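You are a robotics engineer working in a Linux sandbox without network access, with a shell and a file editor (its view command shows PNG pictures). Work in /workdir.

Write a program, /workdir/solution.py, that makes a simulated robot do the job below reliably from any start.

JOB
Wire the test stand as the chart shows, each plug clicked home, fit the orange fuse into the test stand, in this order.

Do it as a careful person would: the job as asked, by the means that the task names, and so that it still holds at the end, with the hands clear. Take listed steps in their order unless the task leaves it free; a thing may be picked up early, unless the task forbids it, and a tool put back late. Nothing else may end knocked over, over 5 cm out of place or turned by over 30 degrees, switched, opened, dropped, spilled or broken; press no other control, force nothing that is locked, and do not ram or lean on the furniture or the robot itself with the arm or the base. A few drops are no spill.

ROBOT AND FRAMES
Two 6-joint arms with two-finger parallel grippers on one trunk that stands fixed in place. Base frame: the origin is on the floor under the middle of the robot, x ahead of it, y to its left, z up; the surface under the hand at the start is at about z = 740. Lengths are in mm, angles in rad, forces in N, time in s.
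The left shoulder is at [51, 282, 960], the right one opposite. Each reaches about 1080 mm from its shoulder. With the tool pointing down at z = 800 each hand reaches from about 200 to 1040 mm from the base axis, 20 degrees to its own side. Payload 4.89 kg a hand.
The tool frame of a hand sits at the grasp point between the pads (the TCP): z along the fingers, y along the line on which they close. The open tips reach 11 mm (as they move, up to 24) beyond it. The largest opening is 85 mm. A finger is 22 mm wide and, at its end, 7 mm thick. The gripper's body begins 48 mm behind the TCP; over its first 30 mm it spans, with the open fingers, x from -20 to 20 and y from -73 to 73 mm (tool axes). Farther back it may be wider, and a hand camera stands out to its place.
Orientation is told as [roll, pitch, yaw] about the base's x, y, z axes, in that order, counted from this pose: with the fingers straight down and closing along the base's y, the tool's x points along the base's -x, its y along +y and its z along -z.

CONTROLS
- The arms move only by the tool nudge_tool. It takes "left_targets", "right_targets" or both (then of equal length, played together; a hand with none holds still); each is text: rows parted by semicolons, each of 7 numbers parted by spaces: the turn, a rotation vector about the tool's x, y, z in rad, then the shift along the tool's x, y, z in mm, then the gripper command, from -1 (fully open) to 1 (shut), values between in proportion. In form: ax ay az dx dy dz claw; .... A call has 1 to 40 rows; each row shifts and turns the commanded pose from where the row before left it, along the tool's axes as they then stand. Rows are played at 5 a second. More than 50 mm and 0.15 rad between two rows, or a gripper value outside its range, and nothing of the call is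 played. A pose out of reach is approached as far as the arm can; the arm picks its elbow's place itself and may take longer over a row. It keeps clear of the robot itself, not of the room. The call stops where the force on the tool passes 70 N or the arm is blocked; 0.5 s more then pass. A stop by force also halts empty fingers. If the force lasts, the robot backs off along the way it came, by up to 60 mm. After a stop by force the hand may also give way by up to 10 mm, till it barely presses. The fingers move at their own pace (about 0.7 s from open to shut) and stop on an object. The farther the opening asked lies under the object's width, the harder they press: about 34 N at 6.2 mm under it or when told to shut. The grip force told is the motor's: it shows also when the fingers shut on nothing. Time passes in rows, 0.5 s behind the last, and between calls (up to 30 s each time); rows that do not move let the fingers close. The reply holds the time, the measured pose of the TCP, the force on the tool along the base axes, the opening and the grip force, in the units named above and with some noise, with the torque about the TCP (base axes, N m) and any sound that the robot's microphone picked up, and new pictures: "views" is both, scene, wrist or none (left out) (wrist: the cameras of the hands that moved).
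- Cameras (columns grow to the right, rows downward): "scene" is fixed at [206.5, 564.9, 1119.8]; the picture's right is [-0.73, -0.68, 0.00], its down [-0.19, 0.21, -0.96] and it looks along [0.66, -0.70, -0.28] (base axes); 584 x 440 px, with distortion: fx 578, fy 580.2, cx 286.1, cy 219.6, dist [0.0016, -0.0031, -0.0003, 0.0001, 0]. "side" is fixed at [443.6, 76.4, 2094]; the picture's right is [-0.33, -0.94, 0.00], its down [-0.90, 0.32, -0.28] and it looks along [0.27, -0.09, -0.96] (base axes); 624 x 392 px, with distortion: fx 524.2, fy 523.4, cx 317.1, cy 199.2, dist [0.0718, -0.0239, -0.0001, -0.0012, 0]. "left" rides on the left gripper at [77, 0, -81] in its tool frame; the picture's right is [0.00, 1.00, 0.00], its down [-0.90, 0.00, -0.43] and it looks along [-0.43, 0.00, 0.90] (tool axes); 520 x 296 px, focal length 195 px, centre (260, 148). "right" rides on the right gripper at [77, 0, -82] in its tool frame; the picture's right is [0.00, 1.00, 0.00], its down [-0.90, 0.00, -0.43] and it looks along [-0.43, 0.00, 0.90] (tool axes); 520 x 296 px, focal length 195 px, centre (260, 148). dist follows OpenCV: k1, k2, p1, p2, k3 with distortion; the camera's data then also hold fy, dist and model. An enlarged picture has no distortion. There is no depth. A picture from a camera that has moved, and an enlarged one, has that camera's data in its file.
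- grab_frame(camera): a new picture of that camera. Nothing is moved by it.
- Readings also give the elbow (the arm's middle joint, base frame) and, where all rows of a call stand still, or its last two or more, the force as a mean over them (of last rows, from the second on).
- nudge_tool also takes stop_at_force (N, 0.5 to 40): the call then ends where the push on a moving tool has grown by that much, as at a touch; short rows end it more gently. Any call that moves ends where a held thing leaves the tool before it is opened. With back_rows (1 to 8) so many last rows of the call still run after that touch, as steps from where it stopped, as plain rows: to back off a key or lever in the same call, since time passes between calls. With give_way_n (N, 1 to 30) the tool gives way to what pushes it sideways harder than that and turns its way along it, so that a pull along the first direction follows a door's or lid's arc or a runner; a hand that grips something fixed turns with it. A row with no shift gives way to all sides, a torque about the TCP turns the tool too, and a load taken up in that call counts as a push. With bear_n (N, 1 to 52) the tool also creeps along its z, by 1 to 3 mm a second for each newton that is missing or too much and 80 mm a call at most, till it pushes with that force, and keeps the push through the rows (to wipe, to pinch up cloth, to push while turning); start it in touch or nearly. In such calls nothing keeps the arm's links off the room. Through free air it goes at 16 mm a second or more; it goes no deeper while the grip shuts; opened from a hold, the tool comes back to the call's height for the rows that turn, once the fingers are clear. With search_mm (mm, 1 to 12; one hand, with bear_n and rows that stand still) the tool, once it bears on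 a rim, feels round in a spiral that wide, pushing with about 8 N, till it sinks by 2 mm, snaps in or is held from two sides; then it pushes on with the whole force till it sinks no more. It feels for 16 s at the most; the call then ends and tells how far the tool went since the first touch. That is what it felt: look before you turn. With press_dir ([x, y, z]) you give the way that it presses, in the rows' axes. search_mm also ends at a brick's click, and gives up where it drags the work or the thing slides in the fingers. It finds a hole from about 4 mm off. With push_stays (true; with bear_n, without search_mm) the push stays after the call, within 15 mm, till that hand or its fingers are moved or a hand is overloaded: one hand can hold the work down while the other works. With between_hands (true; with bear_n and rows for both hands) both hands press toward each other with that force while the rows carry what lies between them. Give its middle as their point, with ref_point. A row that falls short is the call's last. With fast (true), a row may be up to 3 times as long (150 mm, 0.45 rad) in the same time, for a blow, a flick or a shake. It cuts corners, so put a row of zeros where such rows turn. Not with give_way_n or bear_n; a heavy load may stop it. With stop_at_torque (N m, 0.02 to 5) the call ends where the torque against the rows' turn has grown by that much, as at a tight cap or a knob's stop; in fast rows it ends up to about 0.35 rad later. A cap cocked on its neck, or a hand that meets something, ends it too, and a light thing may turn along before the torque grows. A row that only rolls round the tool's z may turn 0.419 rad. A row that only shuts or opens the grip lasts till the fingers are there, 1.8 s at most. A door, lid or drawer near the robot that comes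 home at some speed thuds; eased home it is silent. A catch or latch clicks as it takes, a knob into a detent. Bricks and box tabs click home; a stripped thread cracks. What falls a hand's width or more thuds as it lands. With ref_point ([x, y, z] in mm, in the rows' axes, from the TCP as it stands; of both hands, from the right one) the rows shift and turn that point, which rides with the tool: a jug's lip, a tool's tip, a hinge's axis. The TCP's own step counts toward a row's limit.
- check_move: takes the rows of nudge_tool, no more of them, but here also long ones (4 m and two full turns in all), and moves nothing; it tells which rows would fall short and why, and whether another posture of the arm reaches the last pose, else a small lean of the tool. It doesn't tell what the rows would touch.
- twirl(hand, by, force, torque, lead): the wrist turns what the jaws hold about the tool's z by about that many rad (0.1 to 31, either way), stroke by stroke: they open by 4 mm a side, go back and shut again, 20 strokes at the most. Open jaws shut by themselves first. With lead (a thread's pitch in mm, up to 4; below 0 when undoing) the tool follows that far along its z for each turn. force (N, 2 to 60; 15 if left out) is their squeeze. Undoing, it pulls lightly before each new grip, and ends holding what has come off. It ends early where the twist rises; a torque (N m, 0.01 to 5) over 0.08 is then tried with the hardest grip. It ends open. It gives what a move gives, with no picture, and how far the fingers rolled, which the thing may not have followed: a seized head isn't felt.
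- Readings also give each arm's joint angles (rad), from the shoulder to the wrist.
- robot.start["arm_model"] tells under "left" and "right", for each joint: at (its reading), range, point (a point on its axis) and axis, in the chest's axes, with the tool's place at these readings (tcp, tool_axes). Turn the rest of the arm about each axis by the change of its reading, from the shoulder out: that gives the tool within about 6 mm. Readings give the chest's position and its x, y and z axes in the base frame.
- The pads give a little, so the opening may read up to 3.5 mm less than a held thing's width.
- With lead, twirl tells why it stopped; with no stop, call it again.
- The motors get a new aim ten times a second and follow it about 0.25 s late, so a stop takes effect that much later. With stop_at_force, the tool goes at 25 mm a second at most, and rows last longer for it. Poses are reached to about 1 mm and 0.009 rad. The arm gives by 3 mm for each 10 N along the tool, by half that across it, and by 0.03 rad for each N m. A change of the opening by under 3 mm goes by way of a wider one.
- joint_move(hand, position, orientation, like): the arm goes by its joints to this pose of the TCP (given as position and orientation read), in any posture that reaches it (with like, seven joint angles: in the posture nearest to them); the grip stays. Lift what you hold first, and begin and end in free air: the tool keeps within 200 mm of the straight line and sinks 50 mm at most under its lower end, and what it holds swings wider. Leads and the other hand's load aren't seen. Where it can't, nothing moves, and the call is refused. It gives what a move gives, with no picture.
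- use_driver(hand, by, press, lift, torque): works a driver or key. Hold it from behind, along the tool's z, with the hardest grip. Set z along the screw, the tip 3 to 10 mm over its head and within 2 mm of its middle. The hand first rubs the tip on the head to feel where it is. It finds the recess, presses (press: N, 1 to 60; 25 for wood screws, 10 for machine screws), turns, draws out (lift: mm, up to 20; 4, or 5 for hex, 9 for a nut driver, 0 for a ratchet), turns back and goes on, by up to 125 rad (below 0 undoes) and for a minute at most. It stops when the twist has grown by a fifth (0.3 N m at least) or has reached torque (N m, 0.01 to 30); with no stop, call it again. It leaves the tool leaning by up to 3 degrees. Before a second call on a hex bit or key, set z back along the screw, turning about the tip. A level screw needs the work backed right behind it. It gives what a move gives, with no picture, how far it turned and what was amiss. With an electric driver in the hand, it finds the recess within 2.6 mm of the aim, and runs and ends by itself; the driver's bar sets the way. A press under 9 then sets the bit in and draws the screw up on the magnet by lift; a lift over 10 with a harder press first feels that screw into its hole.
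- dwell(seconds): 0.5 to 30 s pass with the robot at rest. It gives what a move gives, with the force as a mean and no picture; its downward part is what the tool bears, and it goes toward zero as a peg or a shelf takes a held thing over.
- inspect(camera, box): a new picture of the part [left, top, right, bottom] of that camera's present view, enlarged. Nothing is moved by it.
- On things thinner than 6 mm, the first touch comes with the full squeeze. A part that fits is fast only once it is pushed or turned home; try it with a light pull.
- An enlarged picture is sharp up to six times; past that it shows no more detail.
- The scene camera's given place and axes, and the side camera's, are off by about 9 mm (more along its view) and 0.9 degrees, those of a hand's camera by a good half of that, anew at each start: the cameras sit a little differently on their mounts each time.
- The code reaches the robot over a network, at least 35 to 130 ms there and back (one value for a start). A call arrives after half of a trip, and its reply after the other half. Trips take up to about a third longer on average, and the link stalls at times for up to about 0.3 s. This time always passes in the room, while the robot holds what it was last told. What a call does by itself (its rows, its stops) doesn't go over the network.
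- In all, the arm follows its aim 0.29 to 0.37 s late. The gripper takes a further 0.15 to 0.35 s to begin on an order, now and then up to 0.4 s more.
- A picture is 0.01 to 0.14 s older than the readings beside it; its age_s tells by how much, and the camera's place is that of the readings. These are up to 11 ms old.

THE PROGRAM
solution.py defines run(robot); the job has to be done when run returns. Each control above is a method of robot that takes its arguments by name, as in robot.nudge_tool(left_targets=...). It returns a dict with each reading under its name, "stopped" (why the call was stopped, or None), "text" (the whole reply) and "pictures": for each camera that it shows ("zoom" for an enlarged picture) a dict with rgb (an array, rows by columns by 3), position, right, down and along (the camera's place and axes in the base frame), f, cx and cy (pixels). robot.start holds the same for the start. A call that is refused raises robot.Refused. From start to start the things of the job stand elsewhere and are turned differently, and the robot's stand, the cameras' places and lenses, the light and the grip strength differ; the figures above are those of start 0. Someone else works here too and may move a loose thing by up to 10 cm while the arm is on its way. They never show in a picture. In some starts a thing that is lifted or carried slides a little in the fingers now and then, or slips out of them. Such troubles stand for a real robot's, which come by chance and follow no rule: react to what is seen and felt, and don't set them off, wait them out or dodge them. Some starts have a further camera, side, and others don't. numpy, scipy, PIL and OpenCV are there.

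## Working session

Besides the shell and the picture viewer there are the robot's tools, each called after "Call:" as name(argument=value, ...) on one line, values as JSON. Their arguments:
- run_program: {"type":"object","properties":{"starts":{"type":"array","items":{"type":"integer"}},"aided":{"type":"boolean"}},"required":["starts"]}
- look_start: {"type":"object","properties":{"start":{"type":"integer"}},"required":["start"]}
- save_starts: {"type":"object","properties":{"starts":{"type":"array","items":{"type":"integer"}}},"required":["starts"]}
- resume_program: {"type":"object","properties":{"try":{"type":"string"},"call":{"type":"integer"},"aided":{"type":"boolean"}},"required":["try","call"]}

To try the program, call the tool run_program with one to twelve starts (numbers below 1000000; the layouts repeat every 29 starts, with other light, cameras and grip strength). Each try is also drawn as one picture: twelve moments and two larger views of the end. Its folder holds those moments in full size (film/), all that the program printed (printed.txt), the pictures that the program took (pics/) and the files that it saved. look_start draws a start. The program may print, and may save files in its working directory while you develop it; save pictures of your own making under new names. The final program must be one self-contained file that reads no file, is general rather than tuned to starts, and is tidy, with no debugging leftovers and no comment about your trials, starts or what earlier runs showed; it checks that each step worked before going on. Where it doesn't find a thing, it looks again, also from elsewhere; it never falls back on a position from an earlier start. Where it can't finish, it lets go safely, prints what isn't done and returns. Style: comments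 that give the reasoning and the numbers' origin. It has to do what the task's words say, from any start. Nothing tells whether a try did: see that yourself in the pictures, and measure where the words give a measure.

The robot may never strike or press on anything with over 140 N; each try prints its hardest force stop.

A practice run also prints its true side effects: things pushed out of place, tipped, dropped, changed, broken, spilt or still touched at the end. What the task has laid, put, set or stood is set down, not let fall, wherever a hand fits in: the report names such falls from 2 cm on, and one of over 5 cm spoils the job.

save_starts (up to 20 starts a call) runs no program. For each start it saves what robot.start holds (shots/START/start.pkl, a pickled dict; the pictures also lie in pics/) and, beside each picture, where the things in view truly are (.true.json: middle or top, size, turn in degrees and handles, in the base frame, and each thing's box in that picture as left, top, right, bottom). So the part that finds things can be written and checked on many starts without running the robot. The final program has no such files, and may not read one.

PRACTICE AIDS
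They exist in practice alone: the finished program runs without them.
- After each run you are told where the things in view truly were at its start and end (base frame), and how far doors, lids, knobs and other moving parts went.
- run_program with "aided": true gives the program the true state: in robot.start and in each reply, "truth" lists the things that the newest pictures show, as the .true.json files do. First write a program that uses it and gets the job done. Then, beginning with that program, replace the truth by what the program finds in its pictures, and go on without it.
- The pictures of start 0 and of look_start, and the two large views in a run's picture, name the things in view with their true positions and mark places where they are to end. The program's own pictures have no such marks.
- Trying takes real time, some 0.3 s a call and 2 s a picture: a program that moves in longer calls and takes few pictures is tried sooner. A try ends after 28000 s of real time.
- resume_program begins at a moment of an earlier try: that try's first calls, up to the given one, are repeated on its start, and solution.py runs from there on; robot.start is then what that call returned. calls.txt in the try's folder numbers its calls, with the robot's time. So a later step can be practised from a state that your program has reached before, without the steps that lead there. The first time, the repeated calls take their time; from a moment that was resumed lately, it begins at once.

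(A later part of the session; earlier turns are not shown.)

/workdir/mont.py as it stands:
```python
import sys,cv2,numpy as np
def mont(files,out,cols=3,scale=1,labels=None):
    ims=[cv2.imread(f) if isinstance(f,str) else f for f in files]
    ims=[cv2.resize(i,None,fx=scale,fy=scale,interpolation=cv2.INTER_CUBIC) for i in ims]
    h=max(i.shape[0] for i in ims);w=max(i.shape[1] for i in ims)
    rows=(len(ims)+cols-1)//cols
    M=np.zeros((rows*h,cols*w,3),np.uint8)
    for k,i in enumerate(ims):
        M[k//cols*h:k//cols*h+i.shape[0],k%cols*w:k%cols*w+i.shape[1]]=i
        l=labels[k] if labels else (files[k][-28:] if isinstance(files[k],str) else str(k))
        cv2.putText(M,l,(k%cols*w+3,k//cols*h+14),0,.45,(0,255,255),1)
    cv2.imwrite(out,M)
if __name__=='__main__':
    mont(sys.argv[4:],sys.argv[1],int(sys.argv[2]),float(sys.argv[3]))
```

View /workdir/v/a.png

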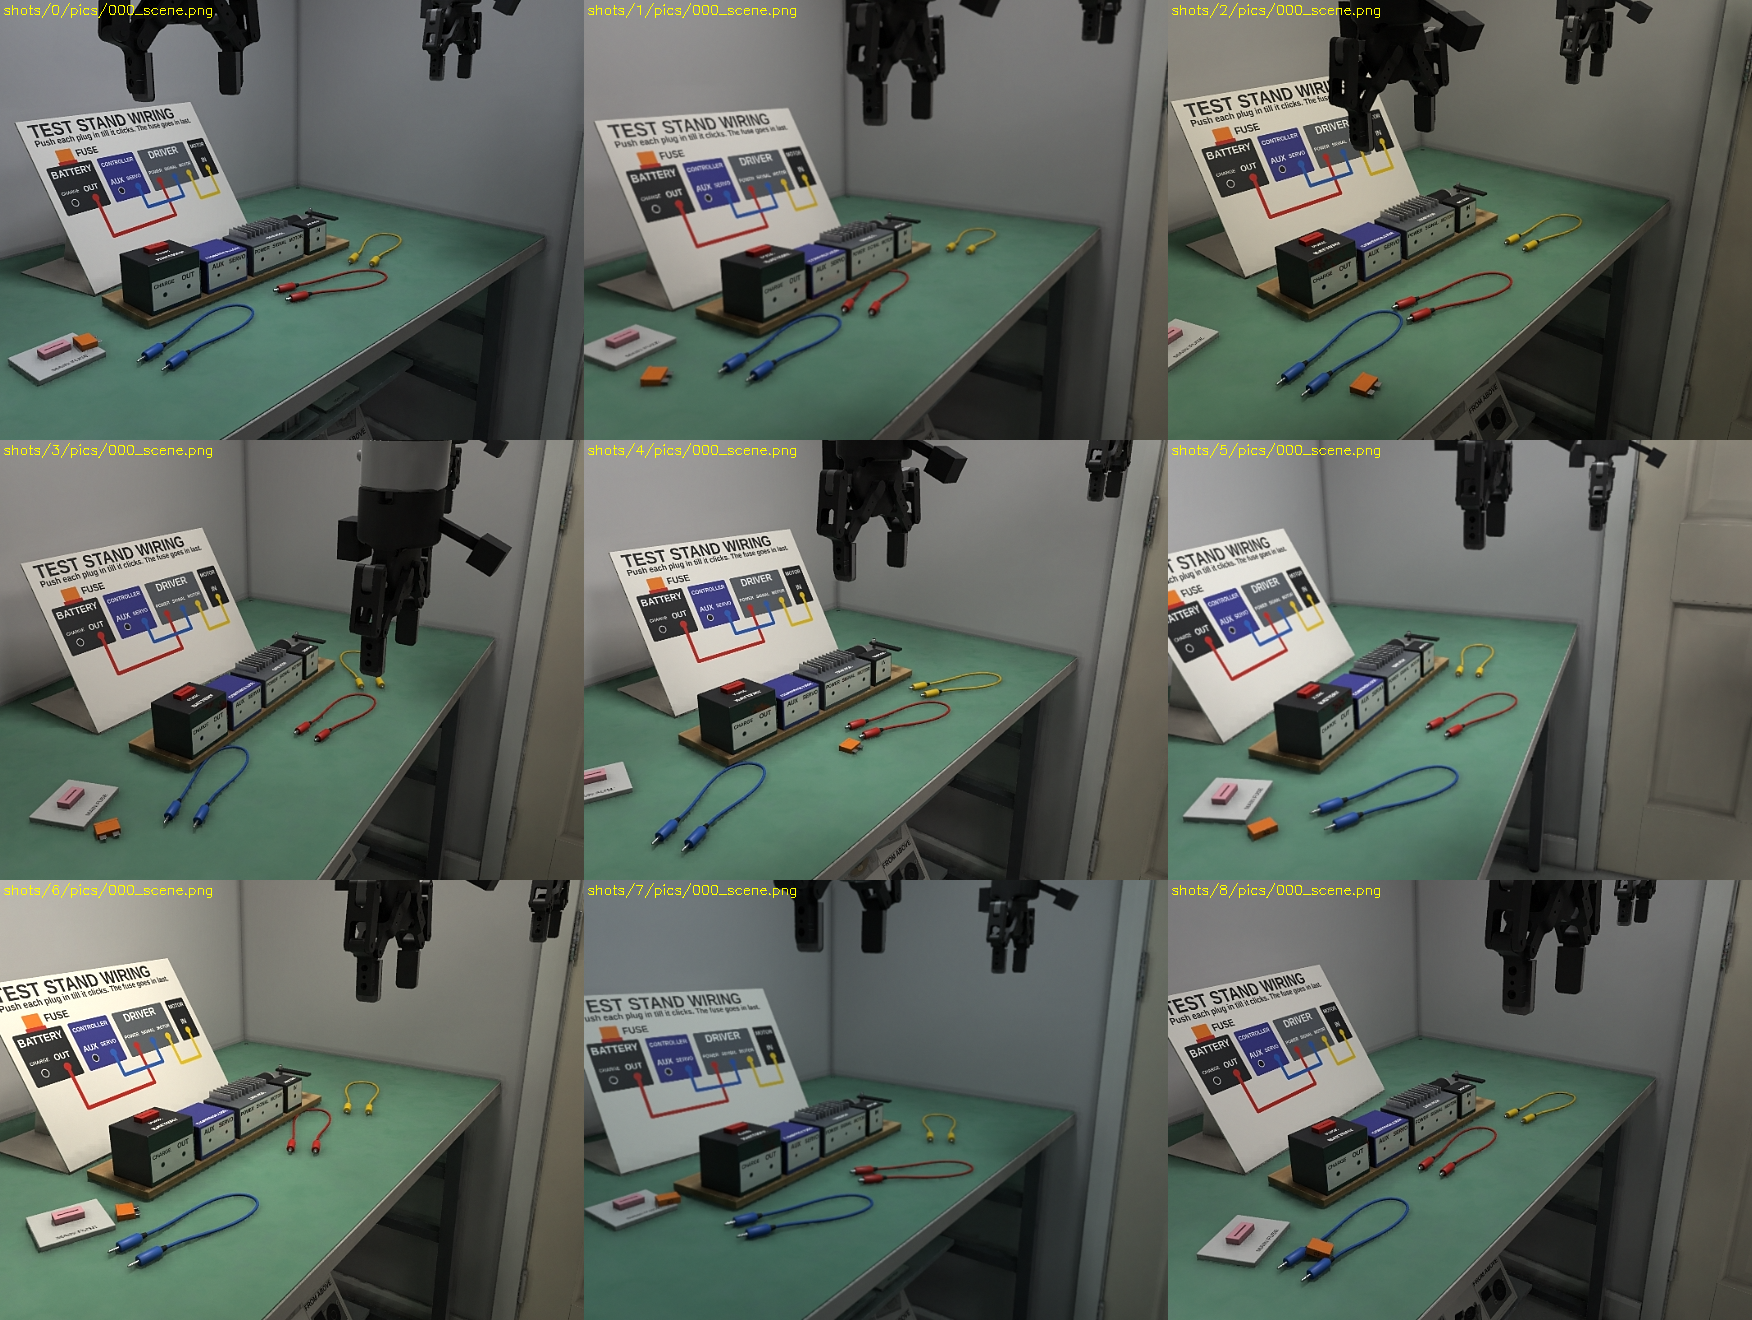

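View /workdir/v/b.png

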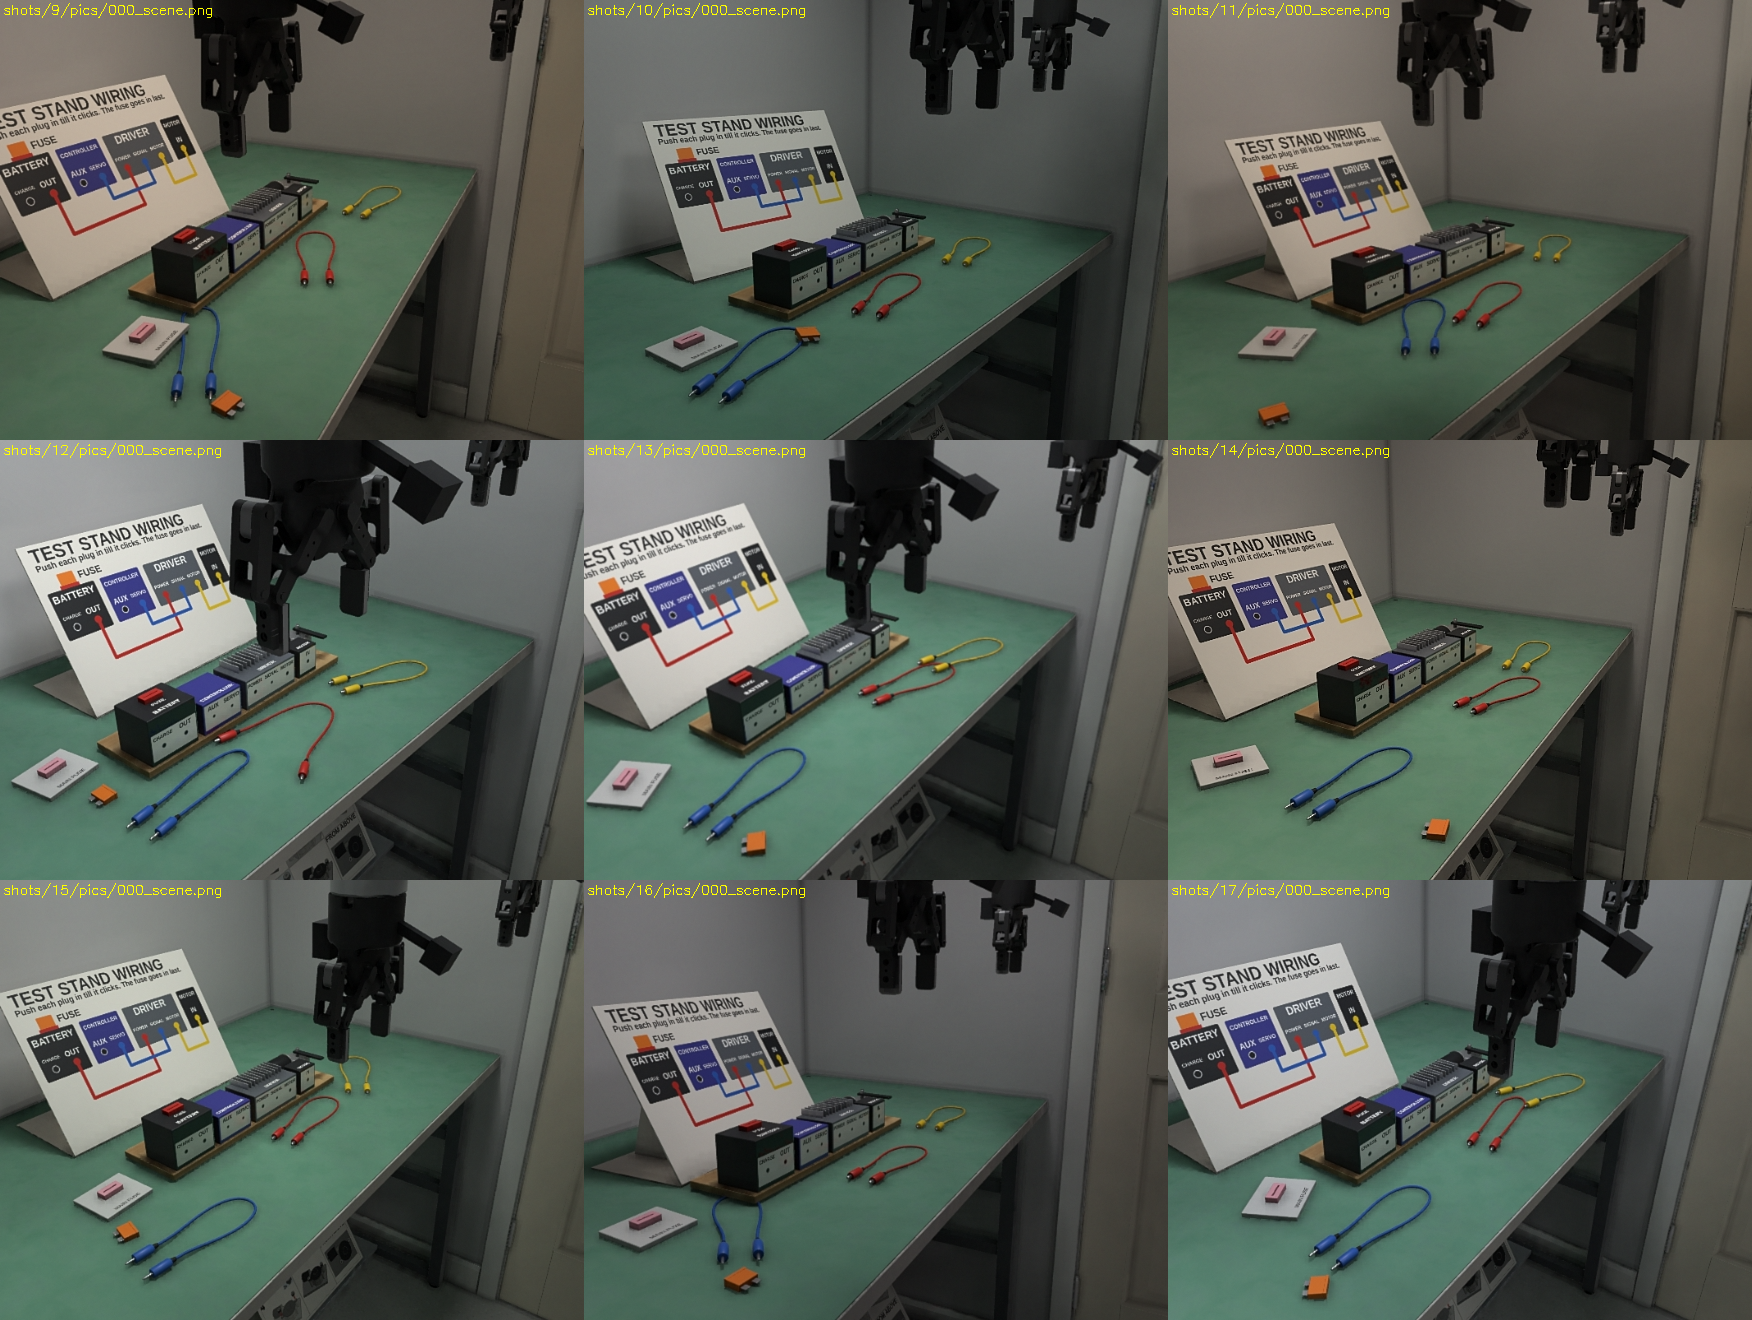

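```bash
cd /workdir; python3 mont.py v/a.png 4 0.85 shots/{18,19,20,21,22,23,24,25,26,27,28}/pics/000_scene.png; cat > stats.py <<'E'
import json,pickle,glob
for s in range(29):
    th={}
    seen=[]
    for f in glob.glob(f'shots/{s}/pics/*.true.json'):
        for t in json.load(open(f))['things']:
            k=(t['name'],tuple(t['centre']))
            if k not in th: th[k]=t
    d=pickle.load(open(f'shots/{s}/start.pkl','rb'))
    print('---',s,list(d['pictures']),d['left_position'],d['left_orientation'],d['right_position'],d['chest position'])
    for k,t in sorted(th.items()):
        if t['name'] in('test stand','orange fuse','fuse board'): print('  ',t['name'],t['centre'],t['size'],t['yaw'],t['tilt'],t['foot_top_z'])
    print('  ',[(t['name'][0],[int(c) for c in t['centre']]) for k,t in sorted(th.items()) if 'plug' in t['name']])
    print('  ',set(k[0] for k in th)-{'test stand','orange fuse','fuse board'}-{c+' patch '+p for c in('red','blue','yellow') for p in('plug','lead')})
E
python3 stats.py | grep -v 'set()'
```

```text
--- 0 ['scene', 'right', 'left', 'side'] [614.3, 251.4, 1087.9] [0.0, 0.0, 0.0] [670.6, -319.6, 1078.9] [0.1, -0.2, 960.0]
   fuse board [868.0, 284.0, 748.0] [90.0, 80.0, 17.0] -87.0 0 [740.0, 757.0]
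   orange fuse [863.0, 244.0, 753.0] [30.0, 10.0, 29.0] 174.0 88 [747.0, 758.0]
   test stand [916.0, -76.0, 790.0] [470.0, 124.0, 100.0] -90.0 0 [740.0, 840.0]
   [('b', [747, 190, 746]), ('b', [786, 199, 746]), ('r', [764, -57, 746]), ('r', [802, -69, 746]), ('y', [765, -266, 746]), ('y', [803, -253, 746])]
--- 1 ['scene', 'right', 'left', 'side'] [627.5, 211.2, 1037.3] [0.0, 0.0, 0.0] [532.0, -176.3, 1125.7] [-0.2, -0.2, 960.1]
   orange fuse [859.0, 344.0, 745.0] [30.0, 10.0, 29.0] 125.0 88 [739.0, 750.0]
   test stand [896.0, -35.0, 790.0] [470.0, 124.0, 100.0] -91.0 0 [740.0, 841.0]
   [('b', [768, 275, 746]), ('b', [808, 278, 746]), ('r', [760, 47, 746]), ('r', [798, 59, 746]), ('y', [762, -301, 746]), ('y', [801, -296, 746])]
--- 2 ['scene', 'right', 'left', 'side'] [652.4, 172.4, 1053.5] [0.0, 0.0, 0.0] [681.6, -333.5, 1041.7] [0.1, -0.1, 960.0]
   fuse board [950.0, 297.0, 748.0] [90.0, 80.0, 17.0] -77.0 0 [740.0, 757.0]
   orange fuse [683.0, 205.0, 745.0] [30.0, 10.0, 29.0] -78.0 88 [739.0, 750.0]
   test stand [903.0, -88.0, 790.0] [470.0, 124.0, 100.0] -92.0 0 [740.0, 840.0]
   [('b', [731, 240, 746]), ('b', [771, 244, 746]), ('r', [730, 47, 746]), ('r', [768, 35, 746]), ('y', [718, -248, 746]), ('y', [758, -252, 746])]
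--- 3 ['scene', 'right', 'left', 'side'] [544.2, 134.9, 1017.9] [0.0, 0.0, 0.0] [644.6, -328.7, 1084.3] [0.2, -0.1, 960.1]
   orange fuse [863.0, 233.0, 745.0] [30.0, 10.0, 29.0] -124.0 88 [739.0, 750.0]
   test stand [916.0, -163.0, 790.0] [470.0, 124.0, 100.0] -91.0 0 [740.0, 840.0]
   [('b', [778, 153, 746]), ('b', [817, 164, 746]), ('r', [736, -115, 746]), ('r', [776, -120, 746]), ('y', [733, -356, 746]), ('y', [766, -333, 746])]
--- 4 ['scene', 'right', 'left', 'side'] [605.6, 191.6, 1065.6] [0.0, 0.0, 0.0] [499.1, -255.0, 1120.8] [-0.1, 0.0, 960.0]
   orange fuse [741.0, 50.0, 745.0] [30.0, 10.0, 29.0] 96.0 88 [739.0, 750.0]
   test stand [901.0, -35.0, 790.0] [470.0, 124.0, 100.0] -92.0 0 [740.0, 840.0]
   [('b', [750, 341, 746]), ('b', [788, 353, 746]), ('r', [742, -1, 746]), ('r', [780, -13, 746]), ('y', [748, -202, 746]), ('y', [784, -218, 746])]
--- 5 ['scene', 'right', 'left', 'side'] [631.5, 250.1, 1083.1] [0.0, 0.0, 0.0] [539.1, -153.1, 1052.7] [0.1, -0.1, 960.0]
   orange fuse [866.0, 383.0, 745.0] [30.0, 10.0, 29.0] -124.0 88 [739.0, 750.0]
   test stand [904.0, 8.0, 790.0] [470.0, 124.0, 100.0] -95.0 0 [740.0, 840.0]
   [('b', [776, 346, 746]), ('b', [809, 323, 746]), ('r', [720, 77, 746]), ('r', [756, 61, 746]), ('y', [747, -181, 746]), ('y', [786, -176, 746])]
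--- 6 ['scene', 'right', 'left', 'side'] [548.5, 116.1, 1051.0] [0.0, 0.0, 0.001] [484.2, -282.2, 1078.2] [-0.1, -0.2, 959.9]
   orange fuse [859.0, 195.0, 745.0] [30.0, 10.0, 29.0] 143.0 88 [739.0, 750.0]
   test stand [921.0, -77.0, 790.0] [470.0, 124.0, 100.0] -90.0 0 [740.0, 841.0]
   [('b', [763, 257, 746]), ('b', [802, 250, 746]), ('r', [755, -110, 746]), ('r', [791, -93, 746]), ('y', [757, -312, 746]), ('y', [795, -297, 746])]
--- 7 ['scene', 'right', 'left', 'side'] [578.5, 189.7, 1092.8] [0.0, 0.0, 0.0] [624.0, -328.9, 1066.6] [0.1, 0.1, 959.9]
   test stand [898.0, -146.0, 790.0] [470.0, 124.0, 100.0] -88.0 0 [740.0, 840.0]
   [('b', [755, 125, 746]), ('b', [792, 110, 746]), ('r', [736, -108, 746]), ('r', [768, -132, 746]), ('y', [732, -376, 746]), ('y', [767, -357, 746])]
--- 8 ['scene', 'right', 'left', 'side'] [533.4, 172.2, 1099.2] [0.0, 0.0, 0.0] [648.0, -421.9, 1117.7] [0.2, 0.0, 959.8]
   orange fuse [817.0, 170.0, 749.0] [30.0, 10.0, 29.0] 28.0 88 [739.0, 759.0]
   test stand [942.0, -141.0, 790.0] [470.0, 124.0, 100.0] -92.0 0 [740.0, 840.0]
   [('b', [792, 201, 746]), ('b', [832, 201, 746]), ('r', [801, -90, 746]), ('r', [841, -88, 746]), ('y', [785, -346, 746]), ('y', [824, -352, 746])]
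--- 9 ['scene', 'right', 'left', 'side'] [671.0, 267.4, 1061.9] [0.0, 0.0, 0.0] [517.2, -215.9, 1085.0] [0.1, -0.0, 960.1]
   fuse board [877.0, 224.0, 750.0] [90.0, 80.0, 17.0] -86.0 3 [740.0, 761.0]
   orange fuse [709.0, 289.0, 745.0] [30.0, 10.0, 29.0] 80.0 88 [739.0, 750.0]
   test stand [907.0, -93.0, 790.0] [470.0, 124.0, 100.0] -92.0 0 [740.0, 840.0]
   [('b', [746, 270, 746]), ('b', [780, 290, 747]), ('r', [717, -36, 746]), ('r', [754, -20, 746]), ('y', [748, -308, 746]), ('y', [788, -313, 746])]
--- 10 ['scene', 'right', 'left', 'side'] [512.1, 228.2, 1076.5] [0.0, 0.0, 0.0] [668.1, -377.8, 1070.8] [-0.1, 0.1, 960.2]
   orange fuse [765.0, 177.0, 747.0] [30.0, 10.0, 29.0] -116.0 84 [739.0, 756.0]
   test stand [907.0, -77.0, 790.0] [470.0, 124.0, 100.0] -86.0 0 [740.0, 840.0]
   [('b', [734, 336, 746]), ('b', [773, 347, 746]), ('r', [734, 46, 746]), ('r', [772, 57, 746]), ('y', [747, -241, 746]), ('y', [786, -232, 746])]
--- 11 ['scene', 'right', 'left', 'side'] [651.7, 201.2, 1072.8] [0.0, 0.0, 0.0] [619.8, -221.9, 1121.6] [0.1, 0.1, 960.2]
   fuse board [913.0, 266.0, 748.0] [90.0, 80.0, 17.0] -62.0 0 [740.0, 757.0]
   orange fuse [763.0, 388.0, 745.0] [30.0, 10.0, 29.0] -113.0 88 [739.0, 750.0]
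   test stand [916.0, -86.0, 790.0] [470.0, 124.0, 100.0] -92.0 0 [740.0, 840.0]
   [('b', [721, 150, 746]), ('b', [753, 175, 746]), ('r', [713, 39, 746]), ('r', [753, 47, 746]), ('y', [762, -303, 746]), ('y', [800, -290, 746])]
--- 12 ['scene', 'right', 'left', 'side'] [527.3, 189.5, 1097.9] [0.0, 0.0, 0.0] [618.7, -315.7, 1102.7] [-0.1, -0.0, 960.1]
   test stand [948.0, -105.0, 790.0] [470.0, 124.0, 100.0] -87.0 0 [740.0, 840.0]
   [('b', [777, 178, 746]), ('b', [817, 184, 746]), ('r', [721, -27, 746]), ('r', [868, -15, 746]), ('y', [808, -263, 746]), ('y', [845, -277, 746])]
--- 13 ['scene', 'right', 'left', 'side'] [539.8, 151.6, 1069.0] [0.0, 0.0, 0.0] [512.4, -311.6, 1037.5] [0.0, -0.1, 959.9]
   orange fuse [676.0, 241.0, 745.0] [30.0, 10.0, 29.0] 135.0 88 [739.0, 750.0]
   test stand [885.0, -106.0, 790.0] [470.0, 124.0, 100.0] -89.0 0 [740.0, 840.0]
   [('b', [728, 247, 746]), ('b', [768, 251, 746]), ('r', [740, -121, 746]), ('r', [778, -132, 746]), ('y', [715, -278, 746]), ('y', [754, -289, 746])]
--- 14 ['scene', 'right', 'left', 'side'] [540.4, 149.3, 1118.3] [0.0, 0.0, 0.0] [568.5, -282.4, 1032.0] [-0.1, -0.0, 960.0]
   orange fuse [632.0, 290.0, 745.0] [30.0, 10.0, 29.0] -73.0 88 [739.0, 750.0]
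   test stand [908.0, -96.0, 790.0] [470.0, 124.0, 100.0] -93.0 0 [740.0, 840.0]
   [('b', [774, 321, 746]), ('b', [813, 316, 746]), ('r', [727, -36, 746]), ('r', [766, -47, 746]), ('y', [729, -259, 746]), ('y', [769, -256, 746])]
--- 15 ['scene', 'right', 'left', 'side'] [536.5, 163.0, 1051.2] [0.0, 0.0, 0.0] [518.4, -302.6, 1087.6] [0.1, 0.2, 959.9]
   orange fuse [817.0, 307.0, 745.0] [30.0, 10.0, 29.0] -17.0 88 [739.0, 750.0]
   test stand [913.0, -59.0, 790.0] [470.0, 124.0, 100.0] -91.0 0 [740.0, 840.0]
   [('b', [723, 329, 746]), ('b', [763, 324, 746]), ('r', [766, -41, 746]), ('r', [806, -36, 746]), ('y', [765, -294, 746]), ('y', [799, -272, 746])]
--- 16 ['scene', 'right', 'left', 'side'] [589.7, 173.4, 1055.1] [0.0, 0.0, 0.0] [618.6, -344.4, 1060.0] [-0.1, -0.1, 960.2]
   orange fuse [717.0, 309.0, 745.0] [30.0, 10.0, 29.0] 84.0 88 [739.0, 750.0]
   test stand [889.0, -97.0, 790.0] [470.0, 124.0, 100.0] -92.0 0 [740.0, 841.0]
   [('b', [745, 248, 746]), ('b', [776, 273, 746]), ('r', [723, -22, 746]), ('r', [763, -24, 746]), ('y', [739, -335, 746]), ('y', [779, -333, 746])]
--- 17 ['scene', 'right', 'left', 'side'] [526.1, 193.3, 1065.0] [0.0, 0.0, 0.0] [620.3, -315.8, 1090.0] [-0.0, -0.1, 960.1]
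   orange fuse [723.0, 299.0, 745.0] [30.0, 10.0, 29.0] 128.0 88 [739.0, 750.0]
   test stand [890.0, -121.0, 790.0] [470.0, 124.0, 100.0] -89.0 0 [740.0, 840.0]
   [('b', [727, 243, 746]), ('b', [767, 241, 746]), ('r', [715, -111, 746]), ('r', [754, -103, 746]), ('y', [733, -284, 746]), ('y', [803, -300, 746])]
--- 18 ['scene', 'right', 'left', 'side'] [551.1, 101.4, 1084.2] [0.0, 0.0, 0.0] [685.0, -425.3, 1034.2] [0.1, -0.1, 959.9]
   orange fuse [702.0, 144.0, 745.0] [30.0, 10.0, 29.0] -153.0 88 [739.0, 750.0]
   test stand [910.0, -173.0, 790.0] [470.0, 124.0, 100.0] -91.0 0 [740.0, 840.0]
   [('b', [753, 128, 746]), ('b', [791, 138, 746]), ('r', [755, -27, 746]), ('r', [770, -41, 746]), ('y', [741, -316, 746]), ('y', [777, -334, 746])]
--- 19 ['scene', 'right', 'left', 'side'] [544.1, 135.8, 1026.5] [0.0, 0.0, 0.0] [634.3, -302.7, 1057.7] [-0.0, 0.2, 960.0]
   orange fuse [717.0, -13.0, 745.0] [30.0, 10.0, 29.0] 81.0 88 [739.0, 750.0]
   test stand [913.0, -131.0, 790.0] [470.0, 124.0, 100.0] -88.0 0 [740.0, 841.0]
   [('b', [709, 215, 746]), ('b', [748, 208, 746]), ('r', [772, -9, 746]), ('r', [808, 7, 746]), ('y', [776, -281, 746]), ('y', [816, -289, 746])]
--- 20 ['scene', 'right', 'left', 'side'] [621.6, 201.6, 1116.1] [0.0, 0.0, 0.0] [492.6, -267.4, 1114.7] [0.1, -0.0, 960.1]
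   fuse board [865.0, 227.0, 748.0] [90.0, 80.0, 17.0] -97.0 0 [740.0, 757.0]
   test stand [893.0, -82.0, 790.0] [470.0, 124.0, 100.0] -86.0 0 [740.0, 840.0]
   [('b', [737, 233, 746]), ('b', [774, 217, 746]), ('r', [746, -111, 746]), ('r', [780, -133, 746]), ('y', [722, -325, 746]), ('y', [762, -325, 746])]
--- 21 ['scene', 'right', 'left', 'side'] [575.3, 224.8, 1120.0] [0.0, 0.0, 0.0] [530.6, -180.8, 1054.9] [-0.2, 0.1, 959.9]
   orange fuse [646.0, 256.0, 745.0] [30.0, 10.0, 29.0] 124.0 88 [739.0, 750.0]
   test stand [900.0, -29.0, 790.0] [470.0, 124.0, 100.0] -89.0 0 [740.0, 840.0]
   [('b', [718, 291, 746]), ('b', [758, 293, 746]), ('r', [762, -14, 746]), ('r', [801, -22, 746]), ('y', [709, -249, 746]), ('y', [747, -235, 746])]
--- 22 ['scene', 'right', 'left', 'side'] [616.1, 251.0, 1087.8] [0.0, 0.0, 0.0] [643.5, -291.6, 1065.0] [0.0, -0.0, 960.1]
   orange fuse [655.0, 257.0, 745.0] [30.0, 10.0, 29.0] -142.0 88 [739.0, 750.0]
   test stand [910.0, -141.0, 790.0] [470.0, 124.0, 100.0] -90.0 0 [740.0, 840.0]
   [('b', [714, 155, 746]), ('b', [754, 149, 746]), ('r', [760, -1, 746]), ('r', [796, -17, 746]), ('y', [707, -279, 746]), ('y', [742, -259, 746])]
--- 23 ['scene', 'right', 'left', 'side'] [671.8, 277.1, 1057.1] [0.0, 0.0, 0.0] [519.2, -211.9, 1034.4] [-0.2, -0.0, 960.1]
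   fuse board [866.0, 252.0, 748.0] [90.0, 80.0, 17.0] -94.0 0 [740.0, 757.0]
   orange fuse [910.0, 201.0, 750.0] [30.0, 10.0, 29.0] 147.0 88 [739.0, 760.0]
   test stand [904.0, -76.0, 790.0] [470.0, 124.0, 100.0] -88.0 0 [740.0, 840.0]
   [('b', [735, 214, 746]), ('b', [774, 223, 746]), ('r', [735, 52, 746]), ('r', [774, 62, 747]), ('y', [750, -278, 746]), ('y', [783, -255, 746])]
--- 24 ['scene', 'right', 'left', 'side'] [504.0, 245.1, 1083.7] [0.0, 0.0, 0.0] [526.8, -286.3, 1070.6] [-0.1, -0.0, 960.0]
   test stand [915.0, -50.0, 790.0] [470.0, 124.0, 100.0] -92.0 0 [740.0, 840.0]
   [('b', [734, 301, 746]), ('b', [769, 320, 746]), ('r', [742, -68, 746]), ('r', [782, -65, 746]), ('y', [709, -258, 746]), ('y', [747, -269, 746])]
--- 25 ['scene', 'right', 'left', 'side'] [587.8, 242.9, 1063.2] [0.0, 0.0, 0.0] [486.1, -279.0, 1121.6] [-0.1, -0.0, 960.1]
   fuse board [875.0, 311.0, 748.0] [90.0, 80.0, 17.0] -85.0 0 [740.0, 757.0]
   orange fuse [814.0, 76.0, 745.0] [30.0, 10.0, 29.0] -40.0 88 [739.0, 750.0]
   test stand [904.0, -82.0, 790.0] [470.0, 124.0, 100.0] -89.0 0 [740.0, 840.0]
   [('b', [754, 252, 746]), ('b', [794, 249, 746]), ('r', [731, 42, 746]), ('r', [792, 62, 746]), ('y', [762, -233, 746]), ('y', [801, -239, 746])]
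--- 26 ['scene', 'right', 'left', 'side'] [540.4, 148.8, 1038.7] [0.0, 0.0, 0.0] [619.6, -351.5, 1068.1] [-0.1, -0.2, 960.0]
   test stand [900.0, -55.0, 790.0] [470.0, 124.0, 100.0] -86.0 0 [740.0, 840.0]
   [('b', [712, 244, 746]), ('b', [747, 262, 746]), ('r', [726, -97, 746]), ('r', [762, -79, 746]), ('y', [742, -300, 746]), ('y', [780, -287, 746])]
--- 27 ['scene', 'right', 'left', 'side'] [538.7, 154.8, 1016.1] [0.0, 0.0, 0.0] [546.1, -268.2, 1025.7] [0.0, -0.1, 960.1]
   test stand [900.0, -31.0, 790.0] [470.0, 124.0, 100.0] -94.0 0 [740.0, 840.0]
   [('b', [752, 224, 746]), ('b', [792, 226, 746]), ('r', [740, -107, 746]), ('r', [780, -104, 746]), ('y', [706, -245, 746]), ('y', [745, -251, 746])]
--- 28 ['scene', 'right', 'left', 'side'] [521.1, 207.0, 1087.5] [0.0, 0.0, 0.0] [592.3, -206.2, 1023.9] [0.1, -0.1, 960.0]
   test stand [885.0, 14.0, 790.0] [470.0, 124.0, 100.0] -91.0 0 [740.0, 840.0]
   [('b', [715, 302, 746]), ('b', [753, 315, 746]), ('r', [742, 72, 746]), ('r', [782, 65, 746]), ('y', [710, -226, 746]), ('y', [750, -226, 746])]
```

View /workdir/v/a.png

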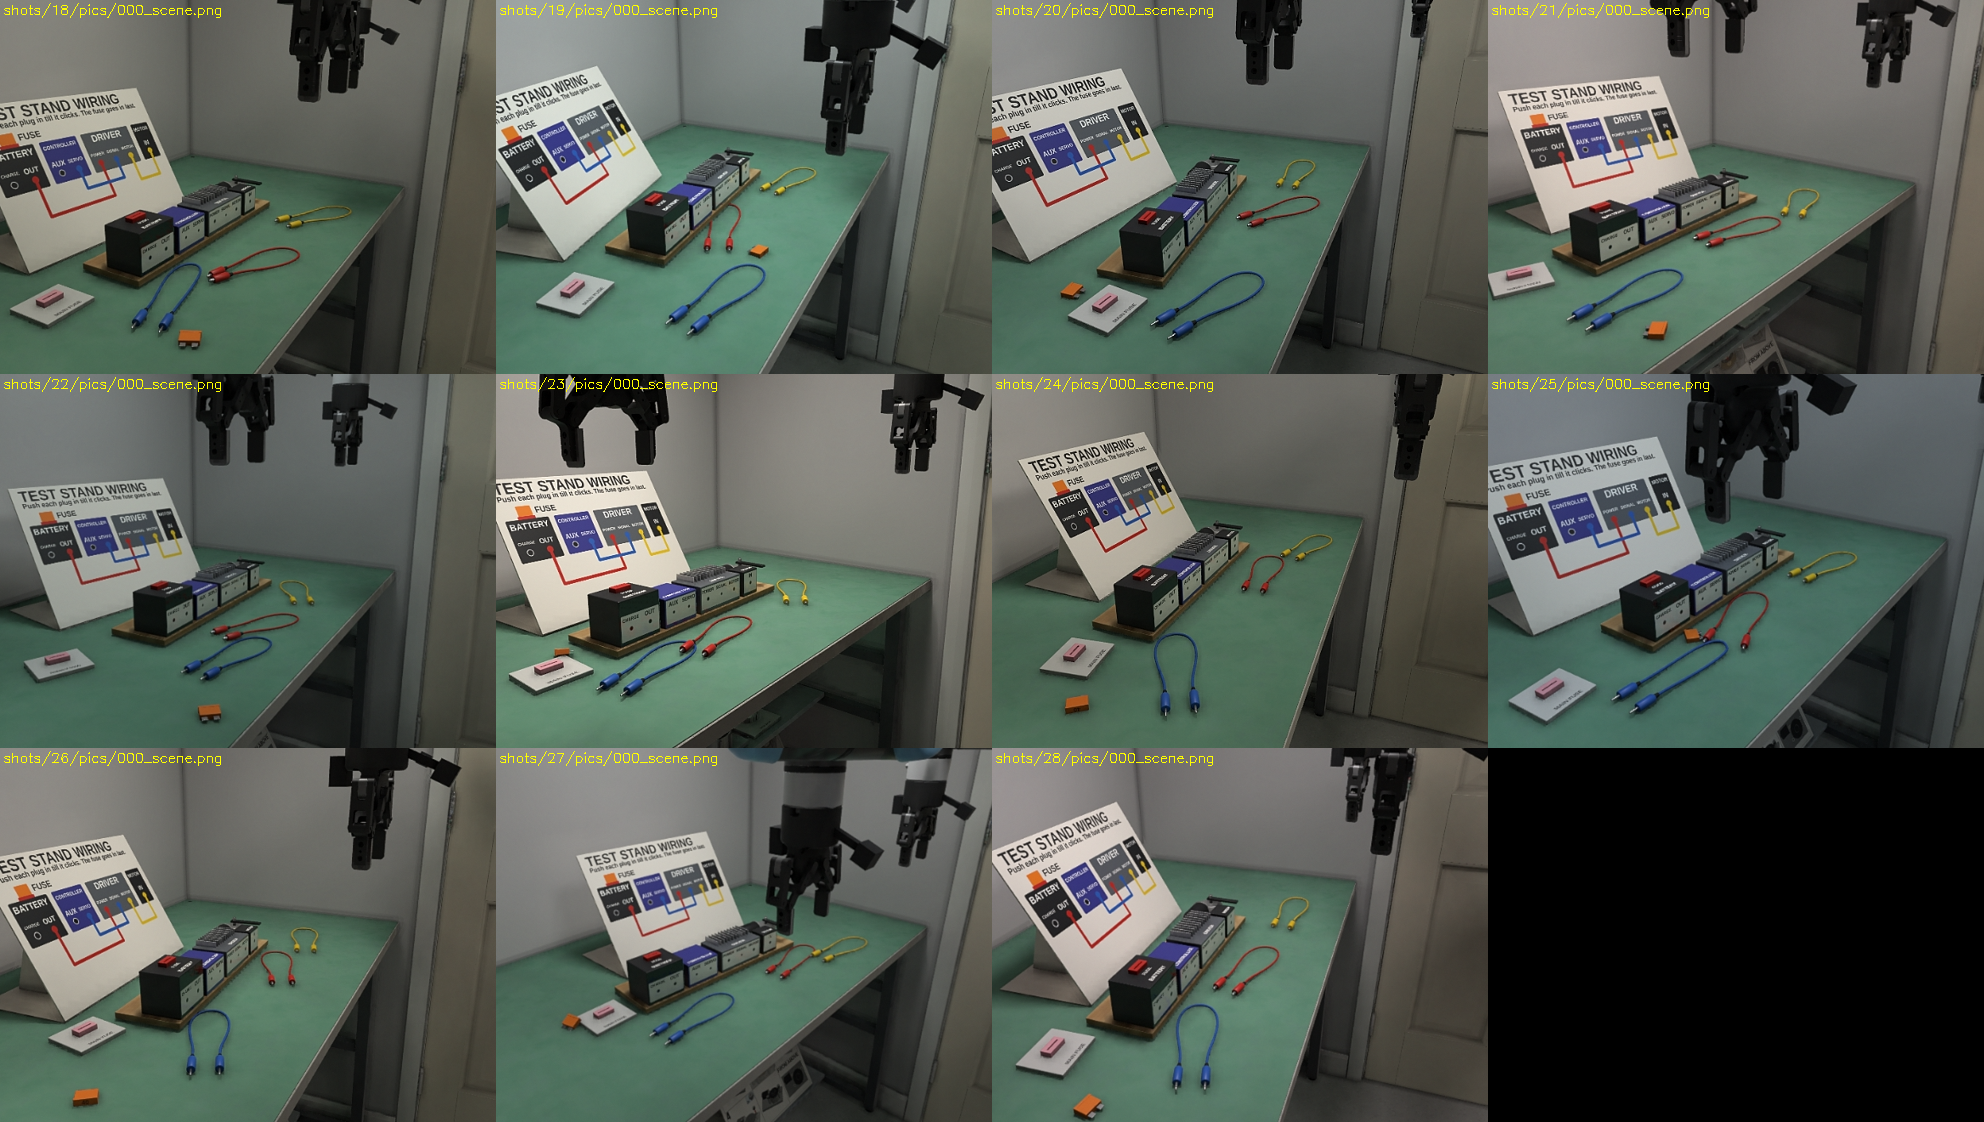

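```bash
cd /workdir; cat > base.py <<'E'
import numpy as np, cv2, pickle
from scipy.spatial.transform import Rotation as Rot
np.set_printoptions(precision=2,suppress=True,linewidth=150)
R0=np.diag([-1.,1,-1])
def Rof(o): return Rot.from_euler('xyz',o).as_matrix()@R0
def ori(yaw=0,pitch=0,roll=0): return Rof(np.radians([roll,-pitch,yaw]))
class Arm:
    def __init__(s,robot,h):
        s.r=robot;s.h=h;s.claw=-1;s.take(robot.start);s.p=s.mp.copy();s.R=s.mR.copy()
    def take(s,r):
        s.last=r;s.mp=np.array(r[s.h+'_position']);s.mR=Rof(r[s.h+'_orientation']);s.F=np.array(r[s.h+'_ft_force']);s.op=r[s.h+'_opening']
    def rows(s,p,R,step=45,turn=.14,n=1):
        rv=Rot.from_matrix(s.R.T@R).as_rotvec();d=p-s.p
        n=max(n,int(np.ceil(np.linalg.norm(d)/step)),int(np.ceil(np.linalg.norm(rv)/turn)))
        out=[];Rc=s.R
        for i in range(n):
            out.append([*(rv/n),*(Rc.T@d/n),s.claw]);Rc=Rc@Rot.from_rotvec(rv/n).as_matrix()
        s.p=np.array(p,float);s.R=R
        return out
    def send(s,rows,**kw):
        for i in range(0,len(rows),40):
            r=s.r.nudge_tool(**{s.h+'_targets':';'.join(' '.join('%.5f'%v for v in x) for x in rows[i:i+40])},**kw)
            s.take(r)
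            if r['stopped']:
                print('STOP',r['stopped']);s.p=s.mp.copy();s.R=s.mR.copy();break
        return r
    def go(s,p=None,R=None,claw=None,step=45,n=1,hold=0,**kw):
        if claw is not None:s.claw=claw
        r=s.send(s.rows(s.p if p is None else np.array(p,float),s.R if R is None else R,step,n=n)+[[0]*6+[s.claw]]*hold,**kw)
        print(s.h,'t',r['time_s'],'cmd',s.p,'err',s.mp-s.p,np.degrees(Rot.from_matrix(s.mR@s.R.T).as_rotvec()),'F',s.F,'op',s.op,r[s.h+'_grip_force'],[l for l in r['text'].split('\n') if 'sound' in l or 'click' in l])
        return r
def proj(c,P):
    d=np.asarray(P,float)-c['position'];z=d@c['along']
    return np.stack([c['cx']+c['f']*(d@c['right'])/z,c['cy']+c.get('fy',c['f'])*(d@c['down'])/z],-1)
def zoom(robot,cam,c,P,k=6):
    u,v=proj(c,P);h,w=c['rgb'].shape[:2]
    l=np.clip(u-w/k/2,0,w-w/k);t=np.clip(v-h/k/2,0,h-h/k)
    return robot.inspect(camera=cam,box=[int(l),int(t),int(l+w/k),int(t+h/k)])['pictures']['zoom']
def truth(r,name): return [t for t in r['truth'] if t['name']==name]
E
cat > e1.py <<'E'
def run(robot):
    L=Arm(robot,'left');Rr=Arm(robot,'right')
    T=robot.start['truth']
    print(type(T),T if not isinstance(T,list) else T[0])
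    Rr.go([550,-450,1080],ori())
    r=L.go([720,60,900],ori(0,30),views='wrist')
    print(r['text'])
    c=r['pictures']['left']
    z=robot.inspect(camera='left',box=[200,100,300,200]);print(z['text'],{k:(v if k!='rgb' else v.shape) for k,v in z['pictures']['zoom'].items()})
    z=robot.inspect(camera='left',box=[0,0,520,296]);print({k:(v if k!='rgb' else v.shape) for k,v in z['pictures']['zoom'].items()})
    z=robot.inspect(camera='left',box=[130,50,390,198]);print({k:(v if k!='rgb' else v.shape) for k,v in z['pictures']['zoom'].items()})
    zoom(robot,'left',c,[880,70,790],4)
    zoom(robot,'left',c,[880,-30,790],4)
    r=L.go([720,-150,900],ori(0,30),views='wrist');c=r['pictures']['left']
    zoom(robot,'left',c,[880,-170,790],3)
    r=L.go([790,190,830],ori(90,0),views='wrist');c=r['pictures']['left']
    zoom(robot,'left',c,[766,195,746],3)
    r=L.go([863,244,830],ori(0,0),views='wrist');c=r['pictures']['left']
    zoom(robot,'left',c,[863,244,753],4)
    r=L.go([863,244,920],ori(0,0))
    r=L.go([930,80,920],ori(0,0),views='wrist');c=r['pictures']['left']
    zoom(robot,'left',c,[925,80,830],4)
    r=L.go([800,-57,920],ori(0,0))
    r=L.go([780,-57,830],ori(60,0),views='wrist');c=r['pictures']['left']
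    zoom(robot,'left',c,[783,-63,746],3)
E
cat base.py e1.py > solution.py
```

```text
(no output)
```

Call:
run_program(starts=[0], aided=true)

```text
start 0: the program ran to its end; ended at 21 s after 19 calls; force stops 0; side effects: none; picture: runs/003_start0/film.png
truly, at the start (base frame, mm): red patch lead middle [750.0, -165.0, 743.0]; red patch plug middle [764.0, -57.0, 746.0], turned 158.0 degrees; red patch plug middle [802.0, -69.0, 746.0], turned -13.0 degrees; blue patch lead middle [791.0, 89.0, 743.0]; blue patch plug middle [747.0, 190.0, 746.0], turned 18.0 degrees; blue patch plug middle [786.0, 199.0, 746.0], turned -169.0 degrees; yellow patch lead middle [817.0, -361.0, 743.0]; yellow patch plug middle [765.0, -266.0, 746.0], turned 180.0 degrees; yellow patch plug middle [803.0, -253.0, 746.0], turned -171.0 degrees; test stand middle [916.0, -76.0, 790.0], turned -90.0 degrees; orange fuse middle [863.0, 244.0, 753.0], turned 174.0 degrees; fuse board middle [868.0, 284.0, 748.0], turned -87.0 degrees
truly, at the end (base frame, mm): red patch lead middle [750.0, -165.0, 743.0]; red patch plug middle [764.0, -57.0, 746.0], turned 158.0 degrees; red patch plug middle [802.0, -69.0, 746.0], turned -13.0 degrees; blue patch lead middle [791.0, 89.0, 743.0]; blue patch plug middle [747.0, 190.0, 746.0], turned 18.0 degrees; blue patch plug middle [786.0, 199.0, 746.0], turned -169.0 degrees; yellow patch lead middle [817.0, -361.0, 743.0]; yellow patch plug middle [765.0, -266.0, 746.0], turned 180.0 degrees; yellow patch plug middle [803.0, -253.0, 746.0], turned -171.0 degrees; test stand middle [916.0, -76.0, 790.0], turned -90.0 degrees; orange fuse middle [863.0, 244.0, 753.0], turned 174.0 degrees; fuse board middle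 [868.0, 284.0, 748.0], turned -87.0 degrees; wiring chart middle [1143.0, -35.0, 873.0], turned -79.0 degrees
235.0, 742.0], [795.0, -90.0, 746.0]], 'top_z': 746.0}
right t 1.6 cmd [ 550. -450. 1080.] err [ 2.8  0.7 -0.8] [ 0.17 -0.17  0.  ] F [-0.5  0.1  0.1] op 85.1 0.0 []
left t 3.9 cmd [720.  60. 900.] err [-1.4 -0.7  1. ] [-0.1   0.09  0.17] F [0.4 0.2 0.2] op 85.0 0.1 []
time_s: 3.9
left_position: [718.6, 59.3, 901.0]
left_orientation: [-0.002, -0.522, 0.004]
left_ft_force: [0.4, 0.2, 0.2]
left_moment: [0.01, 0.02, -0.02]
left_opening: 85.0
left_grip_force: 0.1
left_joint angles: [0.382, 0.602, 0.0, 1.649, 2.742, 1.758, 0.339]
left_elbow: [280.6, 326.5, 1308.9]
right_position: [552.6, -449.5, 1079.3]
right_orientation: [0.0, 0.0, 0.0]
right_ft_force: [-0.2, 0.1, -0.1]
right_moment: [0.03, 0.01, -0.02]
right_opening: 85.1
right_grip_force: 0.1
right_joint angles: [-0.335, -0.028, 0.0, 1.761, 1.733, 1.571, -0.335]
right_elbow: [51.3, -410.7, 1385.7]
left joints allow a turn about the tool's z of: [3.316, -2.618]
chest position: [0.1, -0.2, 960.0]
chest axes: [[1.0, -0.0001, 0.0], [0.0001, 1.0, 0.0], [0.0, 0.0, 1.0]]
2.96 times; it has an f, cx and cy of its own {'position': array([610.5,  59.7, 933.2]), 'right': array([-0.,  1., -0.]), 'down': array([0.57, 0.  , 0.82]), 'along': array([ 0.82,  0.  , -0.57]), 'f': 576.2, 'cx': 289.6, 'cy': 142.1, 'age_s': 0.024, 'rgb': (296, 520, 3)}
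{'position': array([610.6,  59.7, 933.2]), 'right': array([-0.,  1., -0.]), 'down': array([0.57, 0.  , 0.82]), 'along': array([ 0.82,  0.  , -0.57]), 'f': 194.7, 'cx': 260.0, 'cy': 148.0, 'age_s': 0.027, 'rgb': (296, 520, 3)}
{'position': array([610.5,  59.8, 933. ]), 'right': array([-0.,  1., -0.]), 'down': array([0.57, 0.  , 0.82]), 'along': array([ 0.82,  0.  , -0.57]), 'f': 389.3, 'cx': 260.0, 'cy': 196.0, 'age_s': 0.041, 'rgb': (296, 520, 3)}
left t 5.9 cmd [ 720. -150.  900.] err [ 1.5 -0.4  0.6] [0.1  0.09 0.23] F [ 1.  -0.1 -0.3] op 85.0 0.0 []
left t 9.1 cmd [790. 190. 830.] err [-1.4  0.2 -0.2] [ 0.   -0.17  0.01] F [-0.6  0.3  0.2] op 85.0 0.0 []
left t 12.3 cmd [863. 244. 830.] err [ 1.1  0.2 -0.7] [0. 0. 0.] F [ 0.6 -0.2  0.7] op 85.0 0.1 []
left t 13.5 cmd [863. 244. 920.] err [0.3 1.7 0.3] [ 0.11 -0.11  0.11] F [ 0.   0.  -0.1] op 85.0 0.0 []
left t 15.9 cmd [930.  80. 920.] err [-17.   42.8   0.9] [-0.17 -0.4   0.06] F [0.  0.1 0.5] op 85.0 0.1 []
left t 17.9 cmd [800. -57. 920.] err [-17.3  42.4  -0.6] [-0.17 -0.52  0.06] F [-0.2 -0.2  0.1] op 85.0 0.0 []
left t 21.1 cmd [780. -57. 830.] err [-16.4  42.5  -1.1] [ 0.05 -0.49 -0.18] F [ 0.7  0.2 -0.1] op 85.0 0.0 []
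```

```bash
cd /workdir; ls runs/003_start0 runs/003_start0/pics; cat runs/003_start0/calls.txt | cut -c1-200; python3 mont.py v/a.png 3 1.25 $(ls runs/003_start0/pics/*.png | tail -n +5)
```

```text
runs/003_start0:
calls.txt
film
film.png
pics
printed.txt
solution.py

runs/003_start0/pics:
000_left.json
000_left.png
000_right.json
000_right.png
000_scene.json
000_scene.png
000_side.json
000_side.png
002_left.json
002_left.png
003_zoom.json
003_zoom.png
004_zoom.json
004_zoom.png
005_zoom.json
005_zoom.png
006_zoom.json
006_zoom.png
007_zoom.json
007_zoom.png
008_left.json
008_left.png
010_zoom.json
010_zoom.png
011_left.json
011_left.png
012_zoom.json
012_zoom.png
013_left.json
013_left.png
015_zoom.json
015_zoom.png
017_left.json
017_left.png
018_zoom.json
018_zoom.png
021_left.json
021_left.png
022_zoom.json
022_zoom.png
1 1.6 s nudge_tool
2 3.9 s nudge_tool
3 3.9 s inspect
4 4.0 s inspect
5 4.1 s inspect
6 4.1 s inspect
7 4.2 s inspect
8 5.9 s nudge_tool
9 6.0 s inspect
10 9.1 s nudge_tool
11 9.2 s inspect
12 12.3 s nudge_tool
13 12.3 s inspect
14 13.5 s nudge_tool
15 15.9 s nudge_tool
16 16.0 s inspect
17 17.9 s nudge_tool
18 21.1 s nudge_tool
19 21.2 s inspect
```

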